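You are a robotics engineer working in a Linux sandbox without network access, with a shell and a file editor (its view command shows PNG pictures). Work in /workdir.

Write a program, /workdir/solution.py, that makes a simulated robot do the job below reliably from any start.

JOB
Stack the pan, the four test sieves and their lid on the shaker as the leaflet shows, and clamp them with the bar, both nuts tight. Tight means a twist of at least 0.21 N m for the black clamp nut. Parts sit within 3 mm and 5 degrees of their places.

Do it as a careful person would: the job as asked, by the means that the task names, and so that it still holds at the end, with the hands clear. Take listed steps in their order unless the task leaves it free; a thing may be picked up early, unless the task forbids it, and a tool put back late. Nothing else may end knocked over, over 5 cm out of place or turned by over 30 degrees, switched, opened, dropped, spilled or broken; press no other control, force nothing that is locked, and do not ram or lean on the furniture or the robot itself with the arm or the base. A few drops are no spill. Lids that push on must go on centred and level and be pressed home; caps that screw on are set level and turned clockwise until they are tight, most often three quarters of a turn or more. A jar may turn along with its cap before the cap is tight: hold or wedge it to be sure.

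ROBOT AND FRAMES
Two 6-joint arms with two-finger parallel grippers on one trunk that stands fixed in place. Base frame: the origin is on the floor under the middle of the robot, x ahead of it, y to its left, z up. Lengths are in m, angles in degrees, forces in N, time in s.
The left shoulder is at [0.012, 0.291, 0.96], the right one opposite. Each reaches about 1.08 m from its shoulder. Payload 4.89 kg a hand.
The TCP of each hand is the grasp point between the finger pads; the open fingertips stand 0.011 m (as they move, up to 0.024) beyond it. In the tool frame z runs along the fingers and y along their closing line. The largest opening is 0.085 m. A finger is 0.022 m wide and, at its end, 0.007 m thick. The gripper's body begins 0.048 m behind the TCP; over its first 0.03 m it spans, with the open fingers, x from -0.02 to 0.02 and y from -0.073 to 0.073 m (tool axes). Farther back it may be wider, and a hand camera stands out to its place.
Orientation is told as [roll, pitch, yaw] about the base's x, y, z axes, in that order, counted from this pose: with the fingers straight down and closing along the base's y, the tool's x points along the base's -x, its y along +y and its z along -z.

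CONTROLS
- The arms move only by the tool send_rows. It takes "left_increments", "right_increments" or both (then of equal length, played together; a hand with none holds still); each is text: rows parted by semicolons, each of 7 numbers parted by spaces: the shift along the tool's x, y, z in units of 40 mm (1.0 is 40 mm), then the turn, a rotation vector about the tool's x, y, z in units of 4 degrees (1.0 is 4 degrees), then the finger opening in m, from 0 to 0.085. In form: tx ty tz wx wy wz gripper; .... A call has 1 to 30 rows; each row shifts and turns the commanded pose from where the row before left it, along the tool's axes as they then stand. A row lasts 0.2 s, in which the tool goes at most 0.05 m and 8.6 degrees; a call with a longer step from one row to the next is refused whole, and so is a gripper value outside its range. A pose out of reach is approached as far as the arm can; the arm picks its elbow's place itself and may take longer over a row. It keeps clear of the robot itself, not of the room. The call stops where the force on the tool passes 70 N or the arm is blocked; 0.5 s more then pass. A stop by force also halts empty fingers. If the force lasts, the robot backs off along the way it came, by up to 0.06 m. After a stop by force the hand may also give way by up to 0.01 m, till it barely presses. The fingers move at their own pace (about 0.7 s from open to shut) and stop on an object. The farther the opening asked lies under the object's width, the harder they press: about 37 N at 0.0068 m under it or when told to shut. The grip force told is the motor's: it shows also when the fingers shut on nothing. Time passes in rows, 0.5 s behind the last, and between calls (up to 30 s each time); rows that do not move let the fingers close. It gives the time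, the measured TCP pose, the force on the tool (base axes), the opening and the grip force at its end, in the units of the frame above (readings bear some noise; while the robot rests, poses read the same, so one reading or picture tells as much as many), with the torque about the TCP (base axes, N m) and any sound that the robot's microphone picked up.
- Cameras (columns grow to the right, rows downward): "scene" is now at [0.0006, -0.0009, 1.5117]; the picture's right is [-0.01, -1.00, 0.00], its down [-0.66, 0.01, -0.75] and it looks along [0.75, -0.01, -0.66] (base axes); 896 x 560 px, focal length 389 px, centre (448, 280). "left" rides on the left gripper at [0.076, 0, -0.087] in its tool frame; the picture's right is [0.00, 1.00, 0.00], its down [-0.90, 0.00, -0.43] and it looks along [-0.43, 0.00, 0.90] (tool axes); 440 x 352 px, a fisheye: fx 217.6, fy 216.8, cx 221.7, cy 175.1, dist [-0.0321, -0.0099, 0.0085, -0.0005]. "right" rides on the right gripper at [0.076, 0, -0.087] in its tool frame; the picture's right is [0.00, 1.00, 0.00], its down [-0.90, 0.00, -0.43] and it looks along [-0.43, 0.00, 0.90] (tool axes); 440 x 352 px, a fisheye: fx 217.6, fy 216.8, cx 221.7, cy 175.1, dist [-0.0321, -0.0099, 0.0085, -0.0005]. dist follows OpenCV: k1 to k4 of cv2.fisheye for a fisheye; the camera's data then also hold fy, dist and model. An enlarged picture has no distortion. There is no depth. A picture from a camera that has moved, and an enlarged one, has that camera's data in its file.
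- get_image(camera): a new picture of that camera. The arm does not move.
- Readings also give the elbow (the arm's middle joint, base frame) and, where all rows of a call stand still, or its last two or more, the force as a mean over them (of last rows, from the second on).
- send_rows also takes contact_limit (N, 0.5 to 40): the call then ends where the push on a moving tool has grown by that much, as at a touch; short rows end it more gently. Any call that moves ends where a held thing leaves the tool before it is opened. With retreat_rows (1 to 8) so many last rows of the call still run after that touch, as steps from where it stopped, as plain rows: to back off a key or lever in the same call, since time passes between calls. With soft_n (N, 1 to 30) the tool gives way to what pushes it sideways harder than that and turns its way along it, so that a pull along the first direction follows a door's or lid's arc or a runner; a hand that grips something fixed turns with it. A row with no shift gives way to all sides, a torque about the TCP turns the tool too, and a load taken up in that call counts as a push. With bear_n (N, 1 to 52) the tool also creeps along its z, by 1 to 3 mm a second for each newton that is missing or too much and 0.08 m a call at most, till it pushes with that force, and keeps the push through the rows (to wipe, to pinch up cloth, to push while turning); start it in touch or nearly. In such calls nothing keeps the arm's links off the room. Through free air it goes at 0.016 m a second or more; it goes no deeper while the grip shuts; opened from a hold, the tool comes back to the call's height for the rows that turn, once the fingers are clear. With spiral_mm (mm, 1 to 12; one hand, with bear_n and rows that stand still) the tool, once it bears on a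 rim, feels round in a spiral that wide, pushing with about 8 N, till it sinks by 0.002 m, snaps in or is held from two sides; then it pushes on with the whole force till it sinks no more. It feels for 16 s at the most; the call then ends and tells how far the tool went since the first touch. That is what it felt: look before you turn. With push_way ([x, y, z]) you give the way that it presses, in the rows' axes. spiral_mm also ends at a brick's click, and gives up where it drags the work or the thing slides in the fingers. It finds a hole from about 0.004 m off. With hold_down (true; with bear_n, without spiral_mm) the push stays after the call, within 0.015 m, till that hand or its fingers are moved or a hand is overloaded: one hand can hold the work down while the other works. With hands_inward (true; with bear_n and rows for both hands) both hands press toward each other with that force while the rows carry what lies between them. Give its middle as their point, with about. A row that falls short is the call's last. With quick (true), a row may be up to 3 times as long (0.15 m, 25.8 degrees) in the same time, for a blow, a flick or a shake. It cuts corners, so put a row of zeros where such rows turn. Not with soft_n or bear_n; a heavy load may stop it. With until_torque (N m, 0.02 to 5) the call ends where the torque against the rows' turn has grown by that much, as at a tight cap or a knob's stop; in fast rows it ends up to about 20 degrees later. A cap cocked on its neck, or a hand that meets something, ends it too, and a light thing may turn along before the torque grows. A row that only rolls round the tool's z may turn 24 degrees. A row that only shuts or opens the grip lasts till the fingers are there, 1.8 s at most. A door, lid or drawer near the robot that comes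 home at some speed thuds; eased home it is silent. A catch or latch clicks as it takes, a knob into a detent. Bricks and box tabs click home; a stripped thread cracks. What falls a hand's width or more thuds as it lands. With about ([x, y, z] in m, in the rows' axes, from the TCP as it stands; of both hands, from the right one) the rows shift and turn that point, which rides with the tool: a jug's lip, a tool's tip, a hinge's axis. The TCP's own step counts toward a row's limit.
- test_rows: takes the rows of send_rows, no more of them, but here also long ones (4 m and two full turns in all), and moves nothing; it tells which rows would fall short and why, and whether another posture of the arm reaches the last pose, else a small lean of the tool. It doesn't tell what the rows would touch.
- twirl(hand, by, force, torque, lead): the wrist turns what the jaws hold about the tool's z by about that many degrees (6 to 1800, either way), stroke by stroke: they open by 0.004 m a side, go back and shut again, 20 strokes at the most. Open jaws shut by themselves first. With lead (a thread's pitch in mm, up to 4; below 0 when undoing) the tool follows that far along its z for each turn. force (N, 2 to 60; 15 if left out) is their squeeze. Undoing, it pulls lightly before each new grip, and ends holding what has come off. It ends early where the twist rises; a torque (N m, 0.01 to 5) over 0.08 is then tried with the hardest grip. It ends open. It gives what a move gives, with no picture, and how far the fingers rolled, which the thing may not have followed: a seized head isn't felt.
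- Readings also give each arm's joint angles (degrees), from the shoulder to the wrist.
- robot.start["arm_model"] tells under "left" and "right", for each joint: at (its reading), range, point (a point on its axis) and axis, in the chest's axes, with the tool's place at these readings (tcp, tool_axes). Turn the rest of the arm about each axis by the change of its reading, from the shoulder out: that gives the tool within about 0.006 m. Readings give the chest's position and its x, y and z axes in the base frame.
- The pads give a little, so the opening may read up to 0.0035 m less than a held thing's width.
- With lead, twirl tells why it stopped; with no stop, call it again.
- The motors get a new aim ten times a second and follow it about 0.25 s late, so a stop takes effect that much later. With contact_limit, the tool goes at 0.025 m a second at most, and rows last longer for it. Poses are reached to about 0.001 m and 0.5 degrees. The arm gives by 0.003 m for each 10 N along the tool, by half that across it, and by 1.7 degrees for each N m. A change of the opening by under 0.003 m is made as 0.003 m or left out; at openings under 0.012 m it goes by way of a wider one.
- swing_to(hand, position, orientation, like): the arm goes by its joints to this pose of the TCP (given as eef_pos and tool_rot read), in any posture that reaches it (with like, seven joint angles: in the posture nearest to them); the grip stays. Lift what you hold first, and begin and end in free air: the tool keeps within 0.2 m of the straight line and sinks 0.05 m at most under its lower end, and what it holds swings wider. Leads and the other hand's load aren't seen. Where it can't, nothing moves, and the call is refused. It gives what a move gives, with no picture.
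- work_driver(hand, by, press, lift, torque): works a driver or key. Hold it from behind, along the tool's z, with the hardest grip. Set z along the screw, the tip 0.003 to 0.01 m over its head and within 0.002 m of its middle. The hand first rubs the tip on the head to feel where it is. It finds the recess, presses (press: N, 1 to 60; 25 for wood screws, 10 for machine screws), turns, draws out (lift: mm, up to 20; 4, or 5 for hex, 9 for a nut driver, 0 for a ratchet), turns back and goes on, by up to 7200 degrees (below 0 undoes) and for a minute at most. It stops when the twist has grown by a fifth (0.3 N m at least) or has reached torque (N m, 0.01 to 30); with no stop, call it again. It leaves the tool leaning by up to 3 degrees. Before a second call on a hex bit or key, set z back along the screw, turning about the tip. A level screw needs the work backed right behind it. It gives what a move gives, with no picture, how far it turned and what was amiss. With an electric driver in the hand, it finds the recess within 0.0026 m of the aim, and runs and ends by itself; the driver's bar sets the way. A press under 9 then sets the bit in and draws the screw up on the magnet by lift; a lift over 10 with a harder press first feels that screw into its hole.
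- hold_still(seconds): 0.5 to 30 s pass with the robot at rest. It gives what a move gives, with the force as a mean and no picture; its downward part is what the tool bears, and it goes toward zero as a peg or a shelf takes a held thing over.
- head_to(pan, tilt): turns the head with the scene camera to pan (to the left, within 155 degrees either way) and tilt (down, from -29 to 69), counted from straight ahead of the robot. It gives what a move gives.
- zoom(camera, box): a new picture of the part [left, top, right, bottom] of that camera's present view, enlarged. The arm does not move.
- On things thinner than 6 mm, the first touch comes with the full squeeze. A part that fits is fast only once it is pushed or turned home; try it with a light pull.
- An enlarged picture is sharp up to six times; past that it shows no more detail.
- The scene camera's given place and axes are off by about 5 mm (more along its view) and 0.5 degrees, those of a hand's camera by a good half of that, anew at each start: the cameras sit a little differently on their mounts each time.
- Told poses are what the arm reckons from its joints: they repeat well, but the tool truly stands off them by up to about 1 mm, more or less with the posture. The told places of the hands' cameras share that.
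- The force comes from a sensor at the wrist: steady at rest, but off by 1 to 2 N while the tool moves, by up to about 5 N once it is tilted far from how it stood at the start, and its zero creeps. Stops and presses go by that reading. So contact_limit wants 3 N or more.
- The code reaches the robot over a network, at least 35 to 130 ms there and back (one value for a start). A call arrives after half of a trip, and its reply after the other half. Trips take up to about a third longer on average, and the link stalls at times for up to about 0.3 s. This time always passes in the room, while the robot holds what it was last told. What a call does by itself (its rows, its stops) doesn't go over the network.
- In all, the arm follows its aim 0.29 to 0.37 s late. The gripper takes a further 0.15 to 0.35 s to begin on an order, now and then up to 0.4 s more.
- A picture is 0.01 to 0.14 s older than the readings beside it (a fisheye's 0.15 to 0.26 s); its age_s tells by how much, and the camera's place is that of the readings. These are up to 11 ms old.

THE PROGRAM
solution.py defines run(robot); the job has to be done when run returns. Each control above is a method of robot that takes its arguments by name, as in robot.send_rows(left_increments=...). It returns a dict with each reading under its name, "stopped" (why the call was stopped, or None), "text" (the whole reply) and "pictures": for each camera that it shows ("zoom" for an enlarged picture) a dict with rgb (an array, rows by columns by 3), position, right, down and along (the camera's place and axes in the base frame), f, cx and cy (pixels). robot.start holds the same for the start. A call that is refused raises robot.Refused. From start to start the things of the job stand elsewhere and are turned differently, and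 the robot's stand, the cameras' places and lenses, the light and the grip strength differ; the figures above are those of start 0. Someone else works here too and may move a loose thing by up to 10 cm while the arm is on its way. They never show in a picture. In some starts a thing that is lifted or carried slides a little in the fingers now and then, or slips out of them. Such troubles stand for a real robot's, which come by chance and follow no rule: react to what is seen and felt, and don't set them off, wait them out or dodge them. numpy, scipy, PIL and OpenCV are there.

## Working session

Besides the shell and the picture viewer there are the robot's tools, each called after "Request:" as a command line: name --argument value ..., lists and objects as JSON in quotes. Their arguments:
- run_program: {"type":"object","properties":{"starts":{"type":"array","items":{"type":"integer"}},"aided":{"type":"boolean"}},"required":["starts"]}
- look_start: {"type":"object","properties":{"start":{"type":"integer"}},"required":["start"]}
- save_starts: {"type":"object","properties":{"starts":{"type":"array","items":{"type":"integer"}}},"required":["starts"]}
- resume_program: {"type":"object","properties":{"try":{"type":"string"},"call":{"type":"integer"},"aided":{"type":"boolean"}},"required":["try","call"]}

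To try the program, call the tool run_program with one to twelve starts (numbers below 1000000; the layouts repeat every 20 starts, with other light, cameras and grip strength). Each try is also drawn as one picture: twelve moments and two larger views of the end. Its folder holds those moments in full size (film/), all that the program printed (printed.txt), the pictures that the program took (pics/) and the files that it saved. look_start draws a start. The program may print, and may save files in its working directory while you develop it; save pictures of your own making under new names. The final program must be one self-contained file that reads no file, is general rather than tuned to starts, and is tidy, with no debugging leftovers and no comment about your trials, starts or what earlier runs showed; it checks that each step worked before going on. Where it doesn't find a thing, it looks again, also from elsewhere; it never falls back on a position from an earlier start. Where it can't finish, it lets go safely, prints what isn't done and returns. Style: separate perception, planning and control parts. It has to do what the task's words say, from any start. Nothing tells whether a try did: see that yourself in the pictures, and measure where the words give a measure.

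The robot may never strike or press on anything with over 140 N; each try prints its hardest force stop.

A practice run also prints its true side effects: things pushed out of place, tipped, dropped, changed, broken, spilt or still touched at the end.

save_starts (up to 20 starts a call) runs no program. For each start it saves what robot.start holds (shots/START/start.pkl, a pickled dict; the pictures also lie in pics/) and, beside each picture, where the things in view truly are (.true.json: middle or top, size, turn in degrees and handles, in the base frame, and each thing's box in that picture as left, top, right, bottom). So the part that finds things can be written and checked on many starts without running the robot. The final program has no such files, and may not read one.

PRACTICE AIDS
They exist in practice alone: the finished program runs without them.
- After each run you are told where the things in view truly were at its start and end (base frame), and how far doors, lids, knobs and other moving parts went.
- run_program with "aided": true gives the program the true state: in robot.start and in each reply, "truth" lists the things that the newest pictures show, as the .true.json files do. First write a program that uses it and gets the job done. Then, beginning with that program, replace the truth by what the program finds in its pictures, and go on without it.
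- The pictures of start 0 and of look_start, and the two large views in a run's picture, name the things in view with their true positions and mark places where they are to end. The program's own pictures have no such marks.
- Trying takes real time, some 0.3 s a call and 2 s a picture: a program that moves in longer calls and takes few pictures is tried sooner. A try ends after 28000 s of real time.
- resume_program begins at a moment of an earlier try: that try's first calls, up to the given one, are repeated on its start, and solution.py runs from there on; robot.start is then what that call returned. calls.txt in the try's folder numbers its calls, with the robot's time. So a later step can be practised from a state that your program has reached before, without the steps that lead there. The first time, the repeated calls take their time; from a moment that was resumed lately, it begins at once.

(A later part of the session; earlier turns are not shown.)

```bash
cd /workdir; cat src/a_model.py src/b_see.py
```

```text
"""Stack the pan, the sieves and the lid on the shaker and clamp them with the bar and two nuts."""

import itertools
from contextlib import contextmanager, suppress
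from dataclasses import dataclass, field

import cv2
import numpy as np
from scipy import ndimage
from scipy.spatial.transform import Rotation

# ======================================================================================
# The things of the job and the robot (m, degrees, N)
# ======================================================================================

SIEVES = ("blue", "green", "yellow", "red")
STACK = ("pan",) + SIEVES + ("lid",)
NUTS = ("nut left", "nut right")
BENEATH = dict(zip(STACK[1:], STACK))

BENCH_HEIGHT, BENCH_FRONT = 0.74, 0.62

RIM_OUTER, RIM_INNER, RIM_HEIGHT, FOOT_HEIGHT = 0.0525, 0.0499, 0.032, 0.007
SIEVE_BORE, SIEVE_DEPTH = 0.0492, 0.0229
LID_HEIGHT, LID_DISC, KNOB_RADIUS, KNOB_HEIGHT = 0.010, 0.003, 0.009, 0.024
BAR_HALF, BAR_HEIGHT, BAR_HOLE, BAR_WINDOW = (0.0188, 0.0918), 0.010, 0.0052, 0.0122
REST_HEIGHT = 0.013
NUT_RADIUS, NUT_BORE, NUT_HEIGHT, HUB_RADIUS, HUB_HEIGHT = 0.016, 0.0045, 0.017, 0.009, 0.005
NUT_BAND = NUT_HEIGHT - HUB_HEIGHT
CHAMFER, THREAD_PITCH, THREAD_RUN = 0.001, 0.00125, 0.0075
TIGHT = 0.21

PLATE_HEIGHT, PLATE_HALF, PLATE_THICKNESS = 0.0525, (0.0616, 0.0916), 0.008
BODY_HALF = (0.078, 0.108)
RING_INNER, RING_OUTER, RING_HEIGHT, RING_FLOOR = 0.050, 0.055, 0.0053, 0.0015
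ROD_OFFSET, ROD_RADIUS, ROD_LENGTH = 0.074, 0.004, 0.1653

SIDE = {"left": 1, "right": -1}
ARM_BASE = np.array([0.06, 0.42, 0.96])
UPPER_ARM, FOREARM, WRIST_ASIDE, WRIST_AHEAD, WRIST_TO_TCP = 0.425, 0.392, 0.134, 0.100, 0.242
FINGER_HALF_WIDTH, FULLY_OPEN = 0.011, 0.085
CAMERA_PLACE, CAMERA_AXIS = np.array([0.076, 0.0, -0.087]), np.array([-0.43, 0.0, 0.903])

X, Y, Z = np.eye(3)
FINGERS_DOWN = np.diag([-1.0, 1.0, -1.0])

# The leaflet's steps in their order: where the top face of each part rests, counted from the middle of the plate.
# A nut rests on the start of its thread.
SEATS = {name: (RING_FLOOR + RIM_HEIGHT + level * (RIM_HEIGHT - FOOT_HEIGHT)) * Z for level, name in enumerate(STACK[:-1])}
SEATS["lid"] = SEATS[SIEVES[-1]] + LID_DISC * Z
SEATS["bar"] = SEATS["lid"] + BAR_HEIGHT * Z
SEATS.update({nut: SEATS["bar"] + (NUT_HEIGHT + THREAD_RUN) * Z + side * ROD_OFFSET * Y for nut, side in zip(NUTS, (1, -1))})
SEARCH_ORDER = ("bar", *SIEVES, "lid", "pan", *NUTS)


@dataclass(frozen=True)
class Kind:
    """How one kind of part is shaped and held."""

    half: tuple  # the plan is this rectangle, widened all round by radius
    radius: float
    height: float
    grip_points: tuple  # where the pads meet it, in its own frame
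    grip_yaw: float
    grip_depth: float  # how far the fingertips may go under a grip point
    width: float  # between the pads
    opening: float  # of the fingers on their way to it
    most_tilt: int  # of the fingers that hold it
    hover: float  # height over its seat from which it is lowered
    most_rise: float  # that it may seem to stand over its seat when it is in
    most_lean: float  # likewise
    least_support: float  # that the edges in a picture give to its outline


WALL = (RIM_OUTER + SIEVE_BORE) / 2
RING = Kind(
    half=(0, 0), radius=RIM_OUTER, height=RIM_HEIGHT,
    grip_points=((0, WALL, -0.009), (0, -WALL, -0.009)), grip_yaw=0, grip_depth=0.0095, width=0.0032, opening=0.024,
    most_tilt=30, hover=0.020, most_rise=0.002, most_lean=1.5, least_support=0.5,
)
LID = Kind(
    half=(0, 0), radius=RIM_OUTER, height=LID_HEIGHT,
    grip_points=((0, 0, 0.012),), grip_yaw=0, grip_depth=0.008, width=0.018, opening=0.045,
    most_tilt=55, hover=0.020, most_rise=0.003, most_lean=3, least_support=0.33,
)
BAR = Kind(
    half=BAR_HALF, radius=0, height=BAR_HEIGHT,
    grip_points=((0, 0, -0.005),), grip_yaw=90, grip_depth=0.0025, width=0.038, opening=0.060,
    most_tilt=30, hover=0.042, most_rise=0.005, most_lean=4, least_support=0.42,
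)
NUT = Kind(
    half=(0, 0), radius=NUT_RADIUS, height=NUT_HEIGHT,
    grip_points=((0, 0, -0.006),), grip_yaw=0, grip_depth=0.008, width=0.032, opening=0.050,
    most_tilt=35, hover=0.024, most_rise=0.003, most_lean=3, least_support=0.4,
)


def kind_of(name):
    return {"lid": LID, "bar": BAR, "nut": NUT}.get(name.split()[0], RING)


class Trouble(Exception):
    """A step did not work."""


def turned(rotation_vector):
    return Rotation.from_rotvec(rotation_vector, degrees=True).as_matrix()


def turn_of(matrix):
    return Rotation.from_matrix(matrix).as_rotvec(degrees=True)


def unit(vectors):
    return vectors / np.maximum(np.linalg.norm(vectors, axis=-1, keepdims=True), 1e-12)


def spokes(count):
    """Level unit vectors all round."""
    angles = np.linspace(0, 2 * np.pi, count, endpoint=False)
    return np.column_stack([np.cos(angles), np.sin(angles), np.zeros(count)])


def bearing_of(vector):
    return np.degrees(np.arctan2(vector[1], vector[0]))


def wrapped(angle, period=360.0):
    return (angle + period / 2) % period - period / 2


def fingertip(opening):
    """How far the fingertips stand beyond the TCP."""
    return float(np.interp(opening, [0.003, 0.03, 0.05, 0.07, 0.085], [0.0242, 0.0237, 0.021, 0.0163, 0.011]))


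@dataclass
class Pose:
    """A frame in the base frame. A part's frame lies in the middle of its top face, z up."""

    position: np.ndarray
    axes: np.ndarray = field(default_factory=lambda: np.eye(3))

    def __matmul__(self, other):
        return Pose(self.outward(other.position), self.axes @ other.axes)

    def inverse(self):
        return Pose(-self.position @ self.axes, self.axes.T)

    def outward(self, points):
        return np.asarray(points) @ self.axes.T + self.position

    def inward(self, points):
        return (np.asarray(points) - self.position) @ self.axes

    def shifted(self, shift):
        return Pose(self.position + shift, self.axes)

    @property
    def up(self):
        return self.axes[:, 2]

    @property
    def yaw(self):
        return np.degrees(np.arctan2(-self.axes[0, 1], self.axes[1, 1]))

    @property
    def lean(self):
        return np.degrees(np.arccos(np.clip(self.axes[2, 2], -1, 1)))


def nut_middle(pose):
    return pose.outward(-NUT_BAND / 2 * Z)


def nut_middle_height(uprightness):
    """Over the bench, for a nut on its head (-1), its side (0) or its hub (1)."""
    return np.interp(uprightness, (-1, 0, 1), (NUT_BAND / 2, NUT_RADIUS, NUT_BAND / 2 + HUB_HEIGHT))


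def tool_axes(angles):
    """The tool's axes for [roll, pitch, yaw], one triple or many."""
    return Rotation.from_euler("xyz", angles, degrees=True).as_matrix() @ FINGERS_DOWN


def tool_angles(axes):
    return Rotation.from_matrix(axes @ FINGERS_DOWN).as_euler("xyz", degrees=True)


def tilted_tool(yaw, tilt):
    """Tool axes with a level closing line and the fingers tilted toward the direction yaw."""
    return tool_axes([0.0, -tilt, yaw])


# ======================================================================================
# Perception
# ======================================================================================


class View:
    """A picture with its camera, and the hand that may stand in its way."""

    def __init__(self, picture, mount, bias, hand=None, opening=FULLY_OPEN):
        self.picture, self.hand, self.opening = picture, hand, opening
        self.rgb = cv2.GaussianBlur(np.float32(picture["rgb"]), (0, 0), 0.7)
        self.fisheye = picture.get("model") == "fisheye"
        if self.fisheye:
            rows, columns = np.indices(self.rgb.shape[:2])
            self.rgb[np.hypot(columns - picture["cx"], rows - picture["cy"]) > 1.02 * picture["f"]] = np.nan
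        left, _, right = np.linalg.svd(np.column_stack([picture[k] for k in ("right", "down", "along")]))
        self.told = Pose(np.array(picture["position"]) + bias, left @ right)
        self.camera = self.told @ mount

    def project(self, points, camera=None):
        """Pixel places of points in the base frame."""
        x, y, z = np.moveaxis((camera or self.camera).inward(points), -1, 0)
        lens = self.picture
        if self.fisheye:
            off_axis = np.maximum(np.hypot(x, y), 1e-9)
            angle = np.arctan2(off_axis, z)
            scale = angle * np.polyval([*lens["dist"][::-1], 1.0], angle**2) / off_axis
        else:
            scale = 1 / np.maximum(z, 1e-4)
        return np.stack([lens["cx"] + lens["f"] * x * scale, lens["cy"] + lens.get("fy", lens["f"]) * y * scale], -1) - 0.5

    def read(self, pixels):
        """Colours at pixel places (rows of them); NaN outside the picture."""
        return cv2.remap(self.rgb, np.float32(pixels), None, cv2.INTER_LINEAR, borderValue=(np.nan,) * 3)

    def hidden(self, points):
        """Which points the camera's own gripper covers."""
        covered = np.zeros(points.shape[:-1], bool)
        if self.hand is None:
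            return covered
        eye, points = self.hand.inward(self.camera.position), self.hand.inward(points)
        gap, tip = self.opening / 2, fingertip(self.opening)
        for depth in (0.019, 0.012, 0.0, -0.012):
            share = (eye[0] - depth) / np.maximum(eye[0] - points[..., 0], 1e-6)
            y = np.abs(eye[1] + share * (points[..., 1] - eye[1]))
            z = eye[2] + share * (points[..., 2] - eye[2])
            finger = (z < tip + 0.002) & (y > gap - 0.001) & (y < gap + 0.016) & (abs(depth) < 0.015)
            linkage = (z < tip - 0.036) & (y > gap - 0.004) & (y < gap + 0.02 + 1.3 * (tip - 0.036 - z))
            covered |= (share < 1) & (y < 0.078) & (finger | linkage | (z < -0.046))
        return covered


class Outline:
    """Edge points of a thing in its own frame. Each has the edge's direction, a direction across it and
    whether the picture grows brighter (1), darker (-1) or just differs (0) that way."""

    def __init__(self):
        self.table = np.zeros((0, 10))

    def add(self, points, along, across, sign, where=slice(None)):
        columns = np.broadcast_arrays(points, along, across)
        self.table = np.vstack([self.table, np.column_stack([*columns, np.full(len(points), sign)])[where]])

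    def circle(self, middle, radius, sign, count, where=slice(None)):
        out = spokes(count)
        self.add(middle + radius * out, np.cross(Z, out), out, sign, where)

    def line(self, start, end, across, sign, count):
        self.add(np.linspace(start, end, count), unit(end - start), across, sign)

    def flanks(self, eye, foot, radius, length, sign, count):
        """Both sides of an upright cylinder."""
        sight = (eye - foot) * [1, 1, 0]
        if np.linalg.norm(sight) > 3 * radius:
            share = radius / np.linalg.norm(sight)
            for side in (-1, 1):
                out = share * unit(sight) + side * np.sqrt(1 - share**2) * np.cross(Z, unit(sight))
                self.line(foot + radius * out, foot + radius * out + length * Z, out, sign, count)

    def seen_in(self, view, pose):
        """The points with their pixel places, the unit vectors across the edges there, and the signs."""
        points, along, across = self.table[:, :3], self.table[:, 3:6], self.table[:, 6:9]
        pixels = view.project(pose.outward(points))
        normal = unit((view.project(pose.outward(points + 1e-4 * along)) - pixels)[:, ::-1] * [1, -1])
        normal *= np.sign(np.sum((view.project(pose.outward(points + 1e-4 * across)) - pixels) * normal, 1))[:, None]
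        keep = ~view.hidden(pose.outward(points)) & np.isfinite(view.read(pixels[None])[0, :, 0])
        return points[keep], pixels[keep], normal[keep], self.table[keep, 9]


def facing(eye, middle, radius, count):
    """How squarely the wall of an upright cylinder faces eye at each of count points round it (-1 to 1)."""
    out = spokes(count)
    return np.sum(out * unit(eye - middle - radius * out), 1)


def rectangle_sides(half):
    """For each side of a rectangle: the way out, the side's middle and half of its run."""
    return [(s * out, s * out * a, along * b) for out, along, (a, b) in ((X, Y, half), (Y, X, half[::-1])) for s in (1, -1)]


def ring_outline(eye):
    outline = Outline()
    for radius in (RIM_OUTER, RIM_INNER):
        outline.circle(0 * Z, radius, 0, 120)
    outline.circle(-SIEVE_DEPTH * Z, SIEVE_BORE, 0, 120, facing(eye, -SIEVE_DEPTH * Z, SIEVE_BORE, 120) < -0.15)
    return outline


def lid_outline(eye):
    outline = Outline()
    outline.circle(0 * Z, RIM_OUTER, 0, 120)
    outline.circle(-LID_DISC * Z, RIM_OUTER, 0, 120, facing(eye, 0 * Z, RIM_OUTER, 120) > 0.3)
    outline.circle(0 * Z, KNOB_RADIUS, 1, 40, facing(eye, 0 * Z, KNOB_RADIUS, 40) > 0.05)
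    outline.circle((KNOB_HEIGHT - CHAMFER) * Z, KNOB_RADIUS, 1, 40, facing(eye, KNOB_HEIGHT * Z, KNOB_RADIUS, 40) < -0.05)
    outline.flanks(eye, 0.003 * Z, KNOB_RADIUS, KNOB_HEIGHT - 0.006, 1, 10)
    return outline


def bar_outline(eye):
    outline = Outline()
    for out, middle, run in rectangle_sides(BAR_HALF):
        outline.line(middle - 0.92 * run, middle + 0.92 * run, out, 0, int(np.linalg.norm(run) / 0.0015))
    for side in (1, -1):
        outline.circle(side * ROD_OFFSET * Y, BAR_HOLE, 0, 24)
    outline.circle(0 * Z, BAR_WINDOW, 0, 36)
    return outline


def clear_of_band(eye, points):
    """Which points of a nut's hub its black band does not hide."""
    passing = points + (eye - points) * (-NUT_BAND - points[:, 2:]) / np.maximum(eye[2] - points[:, 2:], 1e-3)
    return np.hypot(passing[:, 0], passing[:, 1]) > NUT_RADIUS + 0.001


def nut_outline(eye):
    outline, middle = Outline(), -NUT_BAND / 2 * Z
    face = -middle * np.sign(eye[2] - middle[2])
    edge, near = face - CHAMFER * unit(face), facing(eye, 0 * Z, NUT_RADIUS, 60)
    outline.circle(middle + edge, NUT_RADIUS, 1, 60, near < 0)
    outline.circle(middle - edge, NUT_RADIUS, 1, 60, near > 0.05)
    outline.circle(middle + face, NUT_RADIUS - CHAMFER, 0, 60, near > 0)
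    if near.max() < 0.97:
        outline.circle(0 * Z if face[2] > 0 else -NUT_HEIGHT * Z, NUT_BORE, 0, 40)
    if near.max() > 0.85:
        outline.flanks(eye, middle - 0.004 * Z, NUT_RADIUS, 0.008, 1, 15)
    outline.circle(-NUT_HEIGHT * Z, HUB_RADIUS, 0, 60, clear_of_band(eye, HUB_RADIUS * spokes(60) - NUT_HEIGHT * Z))
    if face[2] < 0:
        outline.circle(-NUT_BAND * Z, HUB_RADIUS, 0, 60, near > 0.3)
    return outline


def shaker_outline(eye):
    """The empty shaker; its frame lies in the middle of the plate."""
    outline = Outline()
    for out, middle, run in rectangle_sides(PLATE_HALF):
        slope = (eye - middle) @ out / eye[2]
        if slope > -0.65:
            middle = middle - Z * PLATE_THICKNESS * (slope > 0)
            outline.line(middle - 0.9 * run, middle + 0.9 * run, out, 1, 30)
    near = facing(eye, RING_HEIGHT * Z, RING_INNER, 72)
    outline.circle(RING_HEIGHT * Z, RING_INNER, 1, 72, near < -0.24)
    outline.circle(RING_HEIGHT * Z, RING_OUTER, -1, 72, near > 0.24)
    for side in (1, -1):
        outline.flanks(eye, side * ROD_OFFSET * Y + 0.05 * Z, ROD_RADIUS, ROD_LENGTH - 0.056, 1, 25)
< truncated lines 359-381 >
...side * along) for aside in (-2, -1, 0, 1, 2)], 0)
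    slopes = ndimage.gaussian_filter1d(profiles, 2, axis=1, order=1, mode="nearest") / PROFILE_STEP
    change = np.where(signs[:, None] == 0, np.linalg.norm(slopes, axis=-1) / np.sqrt(3), signs[:, None] * slopes.mean(-1))
    strength = np.nan_to_num(change / (profiles.mean(-1) + 25))
    strength *= (strength > 0.008) & (strength == ndimage.maximum_filter1d(strength, 9, axis=1))
    nearest = ndimage.distance_transform_edt(strength == 0, (1e4, 1), return_distances=False, return_indices=True)[1]
    strength = np.take_along_axis(strength, nearest, 1)
    return steps[nearest], strength / (strength + 0.012)


def best_match(slopes, places, clarity, start, spread):
    """Slide points onto their nearest edges from many guesses round start; give the best state and its support.

    slopes tells how many pixels each point moves across its edge for each element of the state.
    """
    guesses = np.random.default_rng(0).normal(size=(int(20 + 700 * spread), len(start)))
    guesses[0] = 0
    states, rows = start + spread * guesses, np.arange(len(slopes))
    squares = (slopes[:, :, None] * slopes[:, None]).reshape(len(slopes), -1)
    for softness in (4, 3, 2, 1.5, 1, 1, 0.8, 0.8, 0.8):
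        moves = (states - start) @ slopes.T
        columns = np.clip(np.rint(moves / PROFILE_STEP).astype(int) + places.shape[1] // 2, 0, places.shape[1] - 1)
        misses, weights = places[rows, columns] - moves, clarity[rows, columns]
        support = np.mean(weights * np.exp(-(misses**2) / 2), 1)
        weights = weights / (1 + (misses / softness) ** 2) ** 2
        stiffness = (weights @ squares).reshape(-1, len(start), len(start)) + 0.25 * np.eye(len(start))
        states = states + np.linalg.solve(stiffness, ((weights * misses) @ slopes - 0.25 * states)[..., None])[..., 0]
    best = np.argmax(support - 0.008 * np.sum(states**2, 1))
    return states[best], support[best]


@dataclass
class Fit:
    pose: Pose
    mount: Pose
    support: float


def fit_outline(views, outline_from, pose, freedom, mount_freedom=(0,) * 6):
    """Move pose (and, if it is free, the camera's mount) till the outline lies on the pictures' edges.

    A freedom is how far each of three shifts and three turns may be expected to go.
    """
    mount = views[0].told.inverse() @ views[0].camera
    scale = np.array([*freedom, *mount_freedom], float)
    basis = np.diag(scale)[scale > 0]

    def placed(state):
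        return [start @ Pose(step[:3], turned(step[3:])) for start, step in zip((pose, mount), (state @ basis).reshape(2, 6))]

    state, support = np.zeros(len(basis)), 0.0
    for spread in (1.0, 0.3, 0.05):
        thing, camera = placed(state)
        nudged = [placed(state + nudge) for nudge in 0.01 * np.eye(len(state))]
        seen, slopes = [], []
        for view in views:
            view.camera = view.told @ camera
            points, pixels, normal, signs = outline_from(thing.inward(view.camera.position)).seen_in(view, thing)
            if len(points) >= 12:
                seen.append((view, pixels, normal, signs))
                moved = np.array([view.project(t.outward(points), view.told @ c) for t, c in nudged])
                slopes.append(np.sum((moved - pixels) * normal, 2).T / 0.01)
        if not seen:
            return Fit(pose, mount, 0.0)
        slopes = np.vstack(slopes)
        reach = int(5 + 2.5 * spread * np.linalg.norm(slopes, axis=1).max())
        places, clarity = (np.vstack(table) for table in zip(*(edges_across(*points, reach) for points in seen)))
        state, support = best_match(slopes, places, clarity, state, spread)
    return Fit(*placed(state), support)


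def fit_part(view, kind, pose, shift, lean, rise=None):
    """A part that lies about shift, rise and lean off pose."""
    return fit_outline([view], OUTLINES[kind], pose, [shift, shift, rise or shift, lean, lean, 2 * (kind is BAR)])


def fit_held_part(view, kind, pose):
    """A part between the fingers, where it may have slid and swung."""
    play = [0.0015, 0.005, 0.005, 9, 2, 2] if kind is BAR else [0.005, 0.0015, 0.005, 2, 9, 0]
    starts = pose, fit_outline([view], OUTLINES[kind], pose, play).pose
    still, slid = (fit_part(view, kind, start, 0.002, 2) for start in starts)
    return slid if slid.support > still.support + 0.02 else still


def edge_on(eye, positions, ups):
    """Whether faces are seen at so flat an angle that any straight edge would pass for their outline."""
    return np.sum(ups * unit(eye - positions), -1) < 0.42


def fit_leaning_part(view, kind, pose):
    """A part whose lean is only roughly known."""
    leans = np.vstack([0 * Z, 11 * spokes(6), 22 * spokes(12)])
    fits = [fit_part(view, kind, Pose(pose.position, turned(lean) @ pose.axes), 0.004, 4) for lean in leans]
    best = max(fits, key=lambda fit: fit.support - edge_on(view.camera.position, fit.pose.position, fit.pose.up))
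    return fit_part(view, kind, best.pose, 0.002, 2)


def brass_share(view, nut):
    """How much of a nut's hub shows where it should."""
    hub = (HUB_RADIUS - 0.002) * spokes(24) - (NUT_HEIGHT - 0.001) * Z
    red, _, blue = view.read(view.project(nut.outward(hub))[None])[0].T
    return np.mean((red > 1.25 * blue + 15) & clear_of_band(nut.inward(view.camera.position), hub))


def fit_fallen_nut(view, kind, pose):
    """A nut that lies on its hub, its head or its side; pose is where it would stand upright."""
    middle, fits = nut_middle(pose), []
    ray = middle - view.camera.position
    for axes in (np.eye(3), turned(180 * X), *turned(np.outer(np.arange(0, 360, 22.5), Z)) @ turned(90 * Y)):
        rise = nut_middle_height(axes[2, 2]) - nut_middle_height(1)
        start = Pose(middle + ray * rise / ray[2], axes) @ Pose(NUT_BAND / 2 * Z)
        upright = np.abs(axes[2])
        freedom = np.concatenate([0.005 - 0.004 * upright, (2 + 5 * upright) * [1, 1, 0]])
        start = fit_outline([view], OUTLINES[kind], start, freedom).pose
        fits.append(fit_outline([view], OUTLINES[kind], start, freedom / 2))
    return max(fits, key=lambda fit: fit.support + 0.25 * brass_share(view, fit.pose))


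CELL = 0.0015
FALLEN_NUT = "nut fallen"
HUES = {"red": 3, "yellow": 47, "green": 135, "blue": 213}


def cues_of(name):
    """What tells a thing from above: (cue, weight, height over its top face, outline or points)."""

    def discs(*radii):
        return np.vstack([radius * spokes(36) for radius in radii])

    overhead = 10 * Z
    if name == "shaker":
        plate = Outline()
        for out, middle, run in rectangle_sides(PLATE_HALF):
            plate.line(middle - run, middle + run, out, 0, 60)
        plate.circle(0 * Z, RING_OUTER, 0, 120)
        body = plate.table[:240, :3] + 0.011 * plate.table[:240, 6:9]
        return [("edge", 0.6, 0, plate), ("dark", 0.6, 0, 0.9 * plate.table[:, :3]), ("dark", -0.6, -0.008, body)]
    kind = kind_of(name)
    if kind is BAR:
        face = np.array([(x, y, 0) for x in (-0.013, 0.013) for y in np.linspace(-0.085, 0.085, 30)])
        return [("edge", 1.2, 0, bar_outline(overhead)), ("dark", -0.4, 0, face)]
    if kind is NUT:
        rim = Outline()
        rim.circle(0 * Z, NUT_RADIUS, 0, 60)
        if name == FALLEN_NUT:
            body = [("dark", 0.9, -0.004, discs(0.005, 0.009, 0.013)), ("dark", -1.2, -0.004, discs(0.026))]
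            brass = [("yellow", 1.0, 0, discs(0.007, 0.01)), ("colour", -2.0, 0, discs(0.019))]
            return [("edge", 0.4, -0.001, rim), *body, *brass]
        return [("edge", 0.5, -0.001, rim), ("dark", 0.8, -0.006, discs(0.009, 0.014)), ("dark", -0.7, -0.006, discs(0.023))]
    knob = ("dark", 0.5 if kind is LID else -0.5, KNOB_HEIGHT / 2, discs(0.003, 0.0065))
    if kind is LID:
        rim = Outline()
        rim.circle(0 * Z, RIM_OUTER, 0, 120)
        return [("edge", 0.8, 0, rim), knob, ("dark", -0.7, 0, discs(0.024, 0.036)), ("colour", -1.0, 0, discs(0.046))]
    rim, wall = ring_outline(overhead), discs(WALL)
    if name == "pan":
        return [("edge", 1.1, 0, rim), knob, ("colour", -1.5, -0.013, wall)]
    return [("edge", 0.6, 0, rim), (name, 2.2, -0.013, wall), ("colour", -1.0, -0.013, wall)]


def sunk_in(solids, kind, positions):
    """Whether a part with its top face at these positions would lie within one of the solids."""
    return np.min([solid.distance(positions) for solid in solids], 0) < 0.4 * kind.height


class Overhead:
    """Level planes of some views, redrawn as seen from above, to search for things in."""

    def __init__(self, views, middle, half):
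        self.views, self.layers = views, {}
        x, y = np.meshgrid(*(m + np.arange(-h, h, CELL) for m, h in zip(middle, half)), indexing="ij")
        self.grid = np.dstack([x, y, 0 * x])

    def layer(self, height):
        """Maps of the cues in the plane at height; they are zero where no view sees it."""
        height = round(height, 4)
        if height not in self.layers:
            points, rgb = self.grid + height * Z, np.full(self.grid.shape, np.nan, np.float32)
            for view in self.views:
                rgb = np.where(np.isnan(rgb) & ~view.hidden(points)[..., None], view.read(view.project(points)), rgb)
            logs = np.log(rgb + 12)
            logs -= np.nanmedian(logs[self.grid[:, 0, 0] > BENCH_FRONT][::4, ::4], (0, 1))
            red, green, blue = np.moveaxis(np.nan_to_num(logs), -1, 0)
            slope = np.nan_to_num(np.gradient(logs, axis=0) + 1j * np.gradient(logs, axis=1))
            tint = red + green * np.exp(2j * np.pi / 3) + blue * np.exp(-2j * np.pi / 3)
            cues = {
                "edge": np.mean(slope**2, -1) / (np.mean(np.abs(slope) ** 2, -1) + 0.025**2),
                "dark": np.clip((-np.maximum(np.maximum(red, green), blue) - 0.3) / 0.25, 0, 1),
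                "colour": np.clip((np.abs(tint) - 0.22) / 0.25, 0, 1),
            }
            for name, hue in HUES.items():
                cues[name] = cues["colour"] * np.clip(3 - np.abs(wrapped(np.angle(tint, deg=True) - hue)) / 9, 0, 1)
            self.layers[height] = cues
        return self.layers[height]

    def likeness(self, cues, height, yaw):
        """For each place: how much it looks like a thing with these cues that has its top face at height."""
        total = 0
        for cue, weight, rise, shape in cues:
            table = shape.table if cue == "edge" else shape
            cells = np.rint(table[:, :3] @ turned(yaw * Z).T / CELL).astype(int)[:, :2]
            values = ((table[:, 6] + 1j * table[:, 7]) * np.exp(1j * np.radians(yaw))) ** 2 if cue == "edge" else 1
            size = np.abs(cells).max()
            kernel = np.zeros((2 * size + 1,) * 2, complex)
            np.add.at(kernel, tuple((cells + size).T), values * weight / len(cells))
            for part in (np.real, np.imag)[: 1 + (cue == "edge")]:
                image = np.float32(part(self.layer(height + rise)[cue]))
                total = total + cv2.filter2D(image, -1, np.float32(part(kernel)), borderType=cv2.BORDER_CONSTANT)
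        return total

    def find(self, name, height, taken=(), within=np.inf, favour=0.0):
        """The likeliest pose of a thing, outside the solids taken and within so far of the middle, and its likeness.

        Close to the middle, the likeness is raised by favour.
        """
        from_middle = np.linalg.norm(self.grid - self.grid.mean((0, 1)), axis=-1)
        free = from_middle < within
        for solid in taken:
            free &= solid.distance(self.grid + solid.pose.position[2] * Z) > 0.004
        yaws = {"bar": np.arange(-90, 90, 3), "shaker": np.arange(-30, 31, 2)}.get(name, [0])
        cues, found = cues_of(name), []
        for yaw in yaws:
            scores = np.where(free, self.likeness(cues, height, yaw), -1)
            cell = np.unravel_index(scores.argmax(), scores.shape)
            found.append((Pose(self.grid[cell] + height * Z, turned(yaw * Z)), scores[cell], from_middle[cell]))
        pose, likeness, distance = max(found, key=lambda match: match[1])
        return pose, likeness + favour * (distance < 0.015)

    def likeness_of(self, cues, height, positions, axes, blur):
        """For each of many poses: how much the first view, drawn on the plane at height, looks like a thing with these cues."""
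        eye, total = self.views[0].camera.position, 0

        def pixels(points):
            rays = np.float32((positions - eye)[:, None] + points @ axes.transpose(0, 2, 1))
            flat = rays[..., :2] * (np.float32(height - eye[2]) / rays[..., 2:]) + np.float32(eye - self.grid[0, 0])[:2]
            return flat / np.float32(CELL)

        def read(image, places):
            return cv2.remap(cv2.GaussianBlur(np.float32(image.T), (0, 0), blur), places, None, cv2.INTER_LINEAR)

        for cue, weight, rise, shape in cues:
            image, table = self.layer(height)[cue], shape.table[::5] if cue == "edge" else shape[::3]
            places = pixels(table[:, :3] + rise * Z)
            if cue == "edge":
                x, y = np.moveaxis(unit(pixels(table[:, :3] + rise * Z + 0.001 * table[:, 3:6]) - places), -1, 0)
                values = (y**2 - x**2) * read(image.real, places) - 2 * x * y * read(image.imag, places)
            else:
                values = read(image, places)
            total = total + weight * values.mean(1)
        return total

    def find_leaning(self, name, floor, taken):
        """The likeliest pose of a part that leans or lies on other things, over the height floor, and its likeness.

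        Many random poses are tried, and the best are varied less and less.
        """
        kind, cues, random = kind_of(name), cues_of(name), np.random.default_rng(0)
        eye, middle, height = self.views[0].camera.position, self.grid.mean((0, 1)), floor + kind.height
        states = random.normal(size=(30000, 6)) * [0.06, 0.06, 0.02, 18, 18, 90 * (kind is BAR)]
        for blur in (3, 3, 2, 2, 1.5, 1, 1, 0.6, 0.4, 0.3):
            axes = turned(states[:, 3:] * [1, 1, 0]) @ turned(states[:, 3:] * Z)
            slopes = np.abs(axes[:, 2])
            reach_down = slopes @ [*kind.half, kind.height] + kind.radius * np.hypot(slopes[:, 0], slopes[:, 1])
            heights = floor - 0.002 + reach_down + np.abs(states[:, 2])
            rays = middle + states[:, :3] * [1, 1, 0] + height * Z - eye
            positions = eye + rays * ((heights - eye[2]) / rays[:, 2])[:, None]
            barred = edge_on(eye, positions, axes[:, :, 2]) | sunk_in(taken, kind, positions)
            scores = self.likeness_of(cues, height, positions, axes, blur) - barred
            order = np.argsort(-scores)[: int(100 * blur)]
            steps = blur * np.array([0.001, 0.001, 0.003, 2, 2, 1.5 * (kind is BAR)])
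            states = np.vstack([states[order], states[random.choice(order, 6000)] + steps * random.normal(size=(6000, 6))])
        return Pose(positions[order[0]], axes[order[0]]), scores[order[0]]
```

```bash
cd /workdir; cat src/c_plan.py src/d_act.py
```

```text
# ======================================================================================
# Planning
# ======================================================================================


@dataclass
class Solid:
    """An obstacle: an upright prism under pose, with a rounded rectangle for its plan."""

    pose: Pose
    half: tuple
    radius: float
    height: float
    handled: bool = False  # the fingers are meant to come close to it

    def distance(self, points):
        local = self.pose.inward(points)
        dx, dy = np.abs(local[..., 0]) - self.half[0], np.abs(local[..., 1]) - self.half[1]
        aside = np.hypot(np.maximum(dx, 0), np.maximum(dy, 0)) + np.minimum(np.maximum(dx, dy), 0) - self.radius
        above = np.abs(local[..., 2] + self.height / 2) - self.height / 2
        return np.hypot(np.maximum(aside, 0), np.maximum(above, 0)) + np.minimum(np.maximum(aside, above), 0)


def part_solids(name, pose, handled=False):
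    kind = kind_of(name)
    solids = [Solid(pose, kind.half, kind.radius, kind.height, handled)]
    if kind is LID:
        solids.append(Solid(pose.shifted(KNOB_HEIGHT * Z), (0, 0), KNOB_RADIUS, KNOB_HEIGHT, handled))
    return solids


def fixed_solids(shaker, handled=False):
    """The bench, the shaker, and the back of the bench with the leaflet and the jars."""

    def at(x, y, z):
        return shaker @ Pose(np.array([x, y, z]))

    return [
        Solid(at(0.2, 0, -PLATE_HEIGHT), (0.55, 0.9), 0, 0.1, handled),
        Solid(at(0, 0, -PLATE_THICKNESS), BODY_HALF, 0, PLATE_HEIGHT),
        Solid(at(0, 0, RING_HEIGHT), PLATE_HALF, 0, PLATE_HEIGHT, handled),
        Solid(at(0, ROD_OFFSET, ROD_LENGTH), (0, 0), ROD_RADIUS, ROD_LENGTH),
        Solid(at(0, -ROD_OFFSET, ROD_LENGTH), (0, 0), ROD_RADIUS, ROD_LENGTH),
        Solid(at(0.39, 0.31, 0.25), (0.2, 0.3), 0, 0.4),
        Solid(at(0.48, -0.3, 0.1), (0.2, 0.3), 0, 0.2),
    ]


def finger_balls(opening):
    gap, tip = opening / 2 + 0.007, fingertip(opening)
    return np.array([(x, y, tip - back, 0.008) for x in (-0.004, 0.004) for y in (-gap, gap) for back in (0.008, 0.026)])


def hand_balls(opening):
    """Balls (x, y, z, radius) in the tool frame that cover the gripper behind its fingers."""
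    gap, tip = opening / 2, fingertip(opening)
    linkage = [(gap + 0.012, tip - 0.048, 0.015), (gap / 2 + 0.036, tip - 0.072, 0.016), (gap / 4 + 0.046, -0.08, 0.018)]
    balls = [(0, side * y, z, radius) for side in (-1, 1) for y, z, radius in linkage]
    balls += [(0, 0, -0.065, 0.024), (0.08, 0, -0.097, 0.027), (0.052, 0, -0.128, 0.025), (0, 0, -WRIST_TO_TCP, 0.058)]
    return np.array(balls + [(0, 0, z, 0.044) for z in (-0.105, -0.135, -0.165, -0.195)])


def load_balls(name, hold):
    """Balls in the tool frame that cover a held part."""
    kind = kind_of(name)
    radius = min(kind.height / 2, 0.008)
    if kind is BAR:
        plan = np.array([(x, y, 0) for x in (-0.014, 0.014) for y in np.linspace(-0.087, 0.087, 15)])
    else:
        plan = np.vstack([spokes(20) * (kind.radius - radius), spokes(6) * kind.radius / 2.5])
    middles = np.vstack([plan - depth * Z for depth in {radius, kind.height - radius}])
    return np.column_stack([hold.outward(middles), np.full(len(middles), radius)])


def arm_posture(hand, positions, axes):
    """For tool poses: the span from shoulder to wrist, the last joint's angle, and points along the forearm."""
    side = SIDE[hand]
    base = ARM_BASE * [1, side, 1]
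    pointing = axes[:, :, 2]
    wrist = positions - WRIST_TO_TCP * pointing - base
    bearing = np.arctan2(wrist[:, 1], wrist[:, 0])
    bearing += side * np.arcsin(np.minimum(1, WRIST_ASIDE / np.hypot(wrist[:, 0], wrist[:, 1])))
    ahead = np.column_stack([np.cos(bearing), np.sin(bearing), np.zeros(len(bearing))])
    left = np.cross(Z, ahead)
    link = unit(np.cross(pointing, left))
    inner_wrist = wrist - WRIST_AHEAD * link
    out, up = np.sum(inner_wrist * ahead, 1), inner_wrist[:, 2]
    span = np.hypot(out, up)
    rise = np.arctan2(up, out) + np.arccos(np.clip((span**2 + UPPER_ARM**2 - FOREARM**2) / (2 * span * UPPER_ARM), -1, 1))
    elbow = UPPER_ARM * (np.cos(rise)[:, None] * ahead + np.sin(rise)[:, None] * Z)
    end = out[:, None] * ahead + up[:, None] * Z
    forearm = [inner_wrist, (inner_wrist + end) / 2] + [end + share * (elbow - end) for share in (0, 0.2, 0.4)]
    roll = np.degrees(np.arctan2(-np.sum(link * axes[:, :, 1], 1), -np.sum(link * axes[:, :, 0], 1)))
    return span, roll, np.stack(forearm, 1) + base


def strain(hand, positions, axes, solids, opening, load=None):
    """How awkward tool poses are: 0 with room to spare, infinite out of reach or in collision."""
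    span, roll, forearm = arm_posture(hand, positions, axes)
    fingers = finger_balls(opening)
    balls = np.vstack([fingers, hand_balls(opening)] + ([] if load is None else [load]))
    middles = np.concatenate([positions[:, None] + np.einsum("nij,bj->nbi", axes, balls[:, :3]), forearm], 1)
    radii = np.concatenate([balls[:, 3], np.full(forearm.shape[1], 0.058)])
    room = np.full(len(positions), np.inf)
    for solid in solids:
        first = len(fingers) if solid.handled else 0
        room = np.minimum(room, np.min(solid.distance(middles[:, first:]) - radii[first:], 1))
    cost = (np.maximum(span - 0.785, 0) / 0.015) ** 2 + (np.maximum(0.022 - room, 0) / 0.008) ** 2
    cost += (np.maximum(np.abs(roll) - 120, 0) / 50) ** 2
    return np.where((span < 0.8155) & (span > 0.25) & (np.abs(roll) < 169) & (room > 0.002), cost, np.inf)


def strain_of(hand, poses, solids, opening, load=None):
    return strain(hand, np.array([p.position for p in poses]), np.array([p.axes for p in poses]), solids, opening, load)


def grasp_in_part(kind, point, tilt):
    """The tool's pose in a part's frame when it holds the part at point."""
    axes = tilted_tool(kind.grip_yaw, tilt)
    slant = np.radians(abs(tilt))
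    inset = (kind.grip_depth - (FINGER_HALF_WIDTH - 0.001) * np.sin(slant)) / np.cos(slant)
    return Pose(np.array(point) - axes[:, 2] * (fingertip(kind.width) - inset), axes)


def spun(pose, yaw):
    """The pose turned about its own upright axis to this yaw."""
    return Pose(pose.position, pose.axes @ turned((yaw - pose.yaw) * Z))


def turn_strains(hand, kind, pose, yaws, grasp, rise, solids):
    """The strain of holding a part at pose and rise over it, for each yaw of the part."""
    turns = pose.axes @ turned(np.outer(yaws - pose.yaw, Z))
    positions, axes = pose.position + turns @ grasp.position, turns @ grasp.axes
    return np.maximum(*(strain(hand, positions + up * pose.up, axes, solids, kind.opening) for up in (0, rise)))


@dataclass
class Grip:
    """A way to take a part to its seat: the hand, its pose in the part's frame, and the part's yaw at both ends."""

    hand: str
    grasp: Pose
    pick_yaw: float
    seat_yaw: float
    cost: float


APPROACH = 0.045
AWKWARD = 12
YAW_STEP = 7.5
ALL_ROUND = np.arange(-180, 180, YAW_STEP)


def plan_grip(name, pose, seat, solids):
    """The easiest grip that serves both at the part's place and at its seat; if there is none, its cost is infinite."""
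    kind = kind_of(name)
    pick_yaws, seat_yaws = (wrapped(p.yaw + np.array([0, 180])) if kind is BAR else ALL_ROUND for p in (pose, seat))
    best = Grip("", pose, 0, 0, np.inf)
    tilts = sorted(range(-kind.most_tilt, kind.most_tilt + 1, 5), key=abs)
    for tilt, hand, point in itertools.product(tilts, SIDE, kind.grip_points):
        cost = (tilt / 15) ** 2
        if cost >= best.cost:
            break
        grasp = grasp_in_part(kind, point, tilt)
        picks = turn_strains(hand, kind, pose, pick_yaws, grasp, APPROACH, solids)
        if cost + picks.min() >= best.cost:
            continue
        seats = turn_strains(hand, kind, seat, seat_yaws, grasp, kind.hover, solids)
        costs = cost + picks[:, None] + seats + (wrapped(pick_yaws[:, None] - seat_yaws) / 120) ** 2
        pick, place = np.unravel_index(costs.argmin(), costs.shape)
        if costs[pick, place] < best.cost:
            best = Grip(hand, grasp, pick_yaws[pick], seat_yaws[place], costs[pick, place])
    return best


def easiest(options, task):
    best = min(options, key=lambda option: option.cost)
    if not np.isfinite(best.cost):
        raise Trouble(f"no hand can {task}")
    return best


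@dataclass
class Strokes:
    """A way to turn a nut: the hand, its pose in the nut's frame, the middle yaw and half of the longest stroke."""

    hand: str
    grasp: Pose
    middle: float
    half: float
    cost: float


def plan_strokes(nut, solids):
    """The easiest way to turn a nut in long strokes."""
    options = []
    for hand, tilt in itertools.product(SIDE, range(-NUT.most_tilt, NUT.most_tilt + 1, 5)):
        grasp = grasp_in_part(NUT, NUT.grip_points[0], tilt)
        strains = turn_strains(hand, NUT, nut, ALL_ROUND, grasp, 0.012, solids)
        for steps in range(3, 12):
            worst = ndimage.maximum_filter1d(strains, 2 * steps + 1, mode="wrap")
            cost = worst.min() + (tilt / 15) ** 2 + 30 / steps
            options.append(Strokes(hand, grasp, ALL_ROUND[worst.argmin()], steps * YAW_STEP, cost))
    return easiest(options, "turn the nut")


@dataclass
class Shift:
    """A way to move a fallen part into a better position: the hand and its poses at both ends."""

    hand: str
    start: Pose
    end: Pose
    cost: float


def plan_drag(bar, seat, solids):
    """Draw the bar along its length into the open, with a corner of the shut fingers in its window."""
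    options = []
    for hand, turn, length in itertools.product(SIDE, (0, 180), (-0.2, -0.16, 0.16, 0.2)):
        axes = tilted_tool(bar.yaw + turn, 35)
        start = Pose(bar.outward(-BAR_HEIGHT / 2 * Z) - axes @ (FINGER_HALF_WIDTH - 0.002, 0, fingertip(0)), axes)
        way = np.sign(length) * unit(bar.axes[:, 1] * [1, 1, 0])
        steps = np.linspace(0, abs(length), 12)[:, None] * way
        nose = bar.position + BAR_HALF[1] * way + steps[1:]
        room = min(solid.distance(nose).min() for solid in solids if not solid.handled) - BAR_HALF[0]
        cost = strain_of(hand, [start.shifted(step) for step in steps], solids, 0).mean() + 300 * max(0.02 - room, 0)
        cost += min(plan_grip("bar", bar.shifted(steps[-1]), seat, solids).cost, AWKWARD)
        options.append(Shift(hand, start, start.shifted(steps[-1]), cost))
    return easiest(options, "draw out the bar")


def plan_tipping(nut, spots, solids):
    """Tip a nut by a quarter turn about the closing line, and set it down at one of the spots.

    From its head it comes onto its side, and from there onto its hub; if the hand has no room for that, onto its head.
    """
    facing_way = np.array([bearing_of(nut.up)])
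    ways = [(ALL_ROUND, 0)] if abs(nut.up[2]) > 0.7 else [(facing_way + 180, 1), (facing_way, -1)]
    lying, quarter, options = Pose(nut_middle(nut)), Pose(0 * Z, turned(90 * Y)), []
    for hand, axes, (yaws, outcome), spot in itertools.product(SIDE, (tilted_tool(0, 38), tilted_tool(180, -52)), ways, spots):
        before, after = nut_middle_height([round(nut.up[2]), outcome]) - (FINGER_HALF_WIDTH - 0.001)
        grasp = Pose(after * X - before * Z - axes[:, 2] * fingertip(NUT.width), axes)
        resting = Pose(spot + nut_middle_height(outcome) * Z)
        picks = turn_strains(hand, NUT, lying, yaws, grasp, APPROACH, solids)
        puts = sum(turn_strains(hand, NUT, resting, ALL_ROUND, g, APPROACH, solids) for g in (quarter @ grasp, grasp))
        start, end = spun(lying, yaws[picks.argmin()]) @ grasp, spun(resting, ALL_ROUND[puts.argmin()]) @ quarter @ grasp
        options.append(Shift(hand, start, end, picks.min() + puts.min() + 30 * (outcome < 0)))
    return easiest(options, "tip the nut")


def unwound_angles(hand, pose):
    """A tool pose's [roll, pitch, yaw], with the yaw counted as the last joint winds."""
    angles = tool_angles(pose.axes)
    offset = pose.position - ARM_BASE * [1, SIDE[hand], 1]
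    expected = bearing_of(offset) + arm_posture(hand, pose.position[None], pose.axes[None])[1][0]
    angles[2] = expected + wrapped(angles[2] - expected)
    return angles


def sampled(corners, step, turn):
    """Points (x, y, z, roll, pitch, yaw) along straight legs through corners, without the first corner."""
    legs = []
    for start, end in zip(corners, corners[1:]):
        count = max(np.linalg.norm(end[:3] - start[:3]) / step, np.abs(end[3:] - start[3:]).sum() / turn, 1)
        legs.append(np.linspace(start, end, int(np.ceil(count)) + 1)[1:])
    return np.vstack(legs)


def plan_route(hand, start, goal, solids, opening, load=None):
    """Corners of a short, clear way between two tool poses; it rises or draws back near its ends as needed."""
    first, last = (np.concatenate([p.position, unwound_angles(hand, p)]) for p in (start, goal))
    detours = [np.array([-back, 0, up, 0, 0, 0]) for back in (0, 0.06, 0.13, 0.22) for up in (0, 0.03, 0.07, 0.13, 0.22)]
    routes = [np.array([first, first + a, last + b, last]) for a in detours for b in detours]
    lengths = [np.linalg.norm(np.diff(route[:, :3], axis=0), axis=1).sum() for route in routes]
    ends = strain_of(hand, [start, goal], solids, opening, load)
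    allowed = np.max(ends[np.isfinite(ends)], initial=0)
    best, best_cost = None, np.inf
    for index in np.argsort(lengths):
        if lengths[index] >= best_cost:
            break
        points = sampled(routes[index], 0.01, 6)
        points = points[np.linalg.norm(points[:, :3] - first[:3], axis=1) > (0 if np.isfinite(ends[0]) else 0.025)]
        costs = strain(hand, points[:, :3], tool_axes(points[:, 3:]), solids, opening, load) if len(points) else np.zeros(1)
        cost = lengths[index] + 0.002 * costs.sum() + 0.1 * max(costs.max() - allowed, 0)
        if cost < best_cost:
            best, best_cost = routes[index], cost
    if best is None:
        raise Trouble(f"no clear way for the {hand} hand")
    return best


def viewpoint(hand, target, yaw, tilt, distance, solids):
    """A tool pose from which the camera looks at target, drawn toward the shoulder as far as the reach needs."""
    axes = tilted_tool(yaw, tilt)
    ideal = Pose(target - axes @ (CAMERA_PLACE + distance * CAMERA_AXIS), axes)
    inward = unit((ARM_BASE * [1, SIDE[hand], 1] - ideal.position) * [1, 1, 0])
    shifts = [back * inward + up * Z for back in np.arange(0, 0.16, 0.015) for up in (0, 0.03, 0.06)]
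    costs = strain_of(hand, [ideal.shifted(shift) for shift in shifts], solids, FULLY_OPEN)
    costs += np.linalg.norm(shifts, axis=1) / 0.03
    if not np.isfinite(costs.min()):
        raise Trouble(f"the {hand} hand cannot get a view")
    return ideal.shifted(shifts[costs.argmin()])


def lookout(target, solids, tilt=5):
    """The hand, and its pose, for a look at target from above."""
    hand = "left" if target[1] > 0 else "right"
    return hand, viewpoint(hand, target, bearing_of(target - ARM_BASE * [1, SIDE[hand], 1]), tilt, 0.3, solids)


# ======================================================================================
# Control
# ======================================================================================


class Camera:
    """A camera, with the corrections that calibration has found for it."""

    def __init__(self, robot, name):
        self.robot, self.name = robot, name
        self.mount, self.bias = Pose(np.zeros(3)), np.zeros(3)
        self.last_whole = robot.start["pictures"][name]

    def view_of(self, picture):
        return View(picture, self.mount, self.bias)

    def wide(self):
        self.last_whole = self.robot.get_image(camera=self.name)["pictures"][self.name]
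        return self.view_of(self.last_whole)

    def expected(self):
        """The whole view as the camera stands now, without a new picture."""
        return self.view_of(self.last_whole)

    def enlarged(self, points):
        """A close view that holds these points."""
        whole = self.expected()
        size = np.array(whole.rgb.shape[1::-1])
        pixels = whole.project(points)
        low, high = np.clip(pixels.min(0), 0, size - 24), np.clip(pixels.max(0), 0, size)
        box = [int(v) for v in (*low, *np.maximum(high + 1, low + 24).clip(0, size))]
        return self.view_of(self.robot.zoom(camera=self.name, box=box)["pictures"]["zoom"])


class Arm(Camera):
    """One arm with its gripper and its camera."""

    def __init__(self, robot, name):
        super().__init__(robot, name)
        self.reply, self.opening = robot.start, FULLY_OPEN
        self.aim = self.pose
        self.camera_in_tool = self.pose.inverse() @ super().view_of(self.last_whole).told

    def reading(self, what):
        return np.array(self.reply[f"{self.name}_{what}"], float)

    @property
    def pose(self):
        return Pose(self.reading("eef_pos") + self.bias, tool_axes(self.reading("tool_rot")))

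    @property
    def width(self):
        return float(self.reading("width"))

    def view_of(self, picture):
        return View(picture, self.mount, self.bias, self.pose, self.width)

    def expected(self):
        view = super().expected()
        view.camera = self.pose @ self.camera_in_tool @ self.mount
        return view

    def rebase(self, shift):
        """Count this arm's readings from a frame that is shifted by so much."""
        self.bias, self.aim = self.bias + shift, self.aim.shifted(shift)

    def follow(self, poses, **options):
        """Send the tool through poses, a row each; tell why it was stopped, if it was."""
        for first in range(0, len(poses), 30):
            rows = []
            for pose in poses[first : first + 30]:
                step, self.aim = self.aim.inverse() @ pose, pose
                rows.append(" ".join(f"{v:.5f}" for v in (*step.position / 0.04, *turn_of(step.axes) / 4, self.opening)))
            self.reply = self.robot.send_rows(**{f"{self.name}_increments": ";".join(rows)}, **options)
            if self.reply["stopped"]:
                self.aim = self.pose
                return self.reply["stopped"]
        return None

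    def straight(self, goal, step=0.02, turn=4.0, rest=1, **options):
        """Go to goal in a straight line, and stand there for rest rows."""
        start = self.aim
        shift, twist = goal.position - start.position, turn_of(goal.axes @ start.axes.T)

        def on_line(share):
            return Pose(start.position + share * shift, turned(share * twist) @ start.axes)

        count = int(np.ceil(max(np.linalg.norm(shift) / step, np.linalg.norm(twist) / turn, 1)))
        stopped = self.follow([on_line(k / count) for k in range(1, count + 1)] + [goal] * rest, **options)
        if stopped and "on the row's line" in self.reply["text"]:
            self.aim = on_line(np.clip((self.pose.position - start.position) @ shift / max(shift @ shift, 1e-9), 0, 1))
        return stopped

    def travel(self, goal, solids, load=None):
        """Go to goal round the obstacles."""
        corners = plan_route(self.name, self.aim, goal, solids, max(self.opening, self.width), load)
        points = sampled(corners, *((0.035, 8) if load is None else (0.025, 6)))
        stopped = self.follow([Pose(point[:3], tool_axes(point[3:])) for point in points] + [goal] * 2)
        self.reset_aim()
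        if stopped or np.linalg.norm(self.pose.position - goal.position) > 0.015:
            raise Trouble(f"the {self.name} hand did not get there: {stopped or 'out of reach'}")

    def reset_aim(self):
        """In free air the tool stands where it was sent, so its reading ends the drift of the summed rows."""
        self.aim = self.pose

    def set_opening(self, opening):
        wider, self.opening = opening > self.opening, opening
        self.follow([self.aim])
        if wider:
            self.reset_aim()

    def rise(self, height, rest=1):
        return self.straight(self.aim.shifted(height * Z), step=0.012, rest=rest)

    def ease(self):
        """Stop pressing down, so that the hand does not sink when it lets go."""
        return self.rise(self.pose.position[2] - self.aim.position[2])

    def work_down(self):
        """Slide the held part to and fro through its play under a light push, so that it drops past any ledge."""
        self.ease()
        middle = self.aim.shifted(-0.002 * Z)
        reaches = 0.003 * np.sin(np.linspace(0, 2 * np.pi, 13))
        self.follow([middle.shifted(reach * way) for way in spokes(8)[:4] for reach in reaches] + [middle])

    def holds(self, kind):
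        return self.opening == 0 and abs(self.width - kind.width) < min(0.004, 0.7 * kind.width)

    def close_view(self, name, pose):
        """An enlarged view of a part."""
        kind = kind_of(name)
        edge = spokes(16) * (kind.radius + 0.012) + np.sign(spokes(16).round(6)) * (*kind.half, 0)
        return self.enlarged(pose.outward(np.vstack([edge, edge - kind.height * Z])))


class Spanner:
    """A hand that turns a nut on its rod, stroke by stroke. Angles count clockwise."""

    OPEN, LIGHT_GRIP, HARD_GRIP = 0.042, 0.028, 0.0
    FIRM = 1.25 * TIGHT

    def __init__(self, arm, nut, strokes):
        self.arm, self.centre, self.strokes, self.angle = arm, nut.position.copy(), strokes, 0.0

    def pose_at(self, angle):
        return Pose(self.centre, turned((self.strokes.middle - angle) * Z)) @ self.strokes.grasp

    @property
    def twist(self):
        """The torque about the rod, against a clockwise turn, as the sensor reads it."""
        lever = self.arm.pose.position - self.centre
        return (self.arm.reading("torque") + np.cross(lever, self.arm.reading("force")))[2]

    def swing(self, angle, speed=8.0):
        """Move the hand round the rod to angle, by speed degrees a row."""
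        angles = np.linspace(self.angle, angle, int(np.ceil(abs(angle - self.angle) / speed)) + 1)
        stopped = self.arm.follow([self.pose_at(a) for a in (*angles[1:], angle)])
        self.angle = angle
        if stopped:
            raise Trouble(f"the hand at the nut was stopped: {stopped}")

    def take(self, opening):
        self.arm.reset_aim()
        self.arm.set_opening(opening)
        if abs(self.arm.width - NUT.width) > 0.003:
            raise Trouble("the fingers missed the nut")
        self.recentre()

    def recentre(self):
        """The nut draws the hand along the closing line, and so tells where its axis lies."""
        across = unit(self.arm.pose.axes[:, 1] * [1, 1, 0])
        self.centre += across * (across @ (self.arm.pose.position - self.centre))

    def run_down(self, length):
        """Screw the nut down its thread by length."""
        degrees = 360 * length / THREAD_PITCH
        count = int(np.ceil(degrees / (2 * self.strokes.half)))
        for _ in range(count):
            self.swing(-degrees / count / 2)
            self.take(self.LIGHT_GRIP)
            self.swing(degrees / count / 2)
            self.recentre()
            self.arm.set_opening(self.OPEN)
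            self.centre[2] -= length / count

    def hard_stroke(self):
        """One stroke with the hardest grip; give the twist that the nut stood at its end.

        On a fast nut the pads ride over the facets, so the twist comes in waves; the empty hand gives the zero.
        """
        half = self.strokes.half
        self.swing(-half)
        zero_before = self.twist
        self.take(self.HARD_GRIP)
        angles, twists = half - 7.5 * np.arange(5, -1, -1), []
        for angle in angles:
            self.swing(angle, speed=2.5 if twists else 8.0)
            twists.append(self.twist)
        self.arm.set_opening(self.OPEN)
        return np.sort(twists - np.interp(angles, (-half, half), (zero_before, self.twist)))[-2]

    def tighten(self):
        """Turn on till the nut has stood firm in two strokes running; give the twist that it stood in both."""
        twists = [0.0]
        while min(twists[-2:]) < self.FIRM and len(twists) <= 10:
            twists.append(self.hard_stroke())
        return min(twists[-2:])
```

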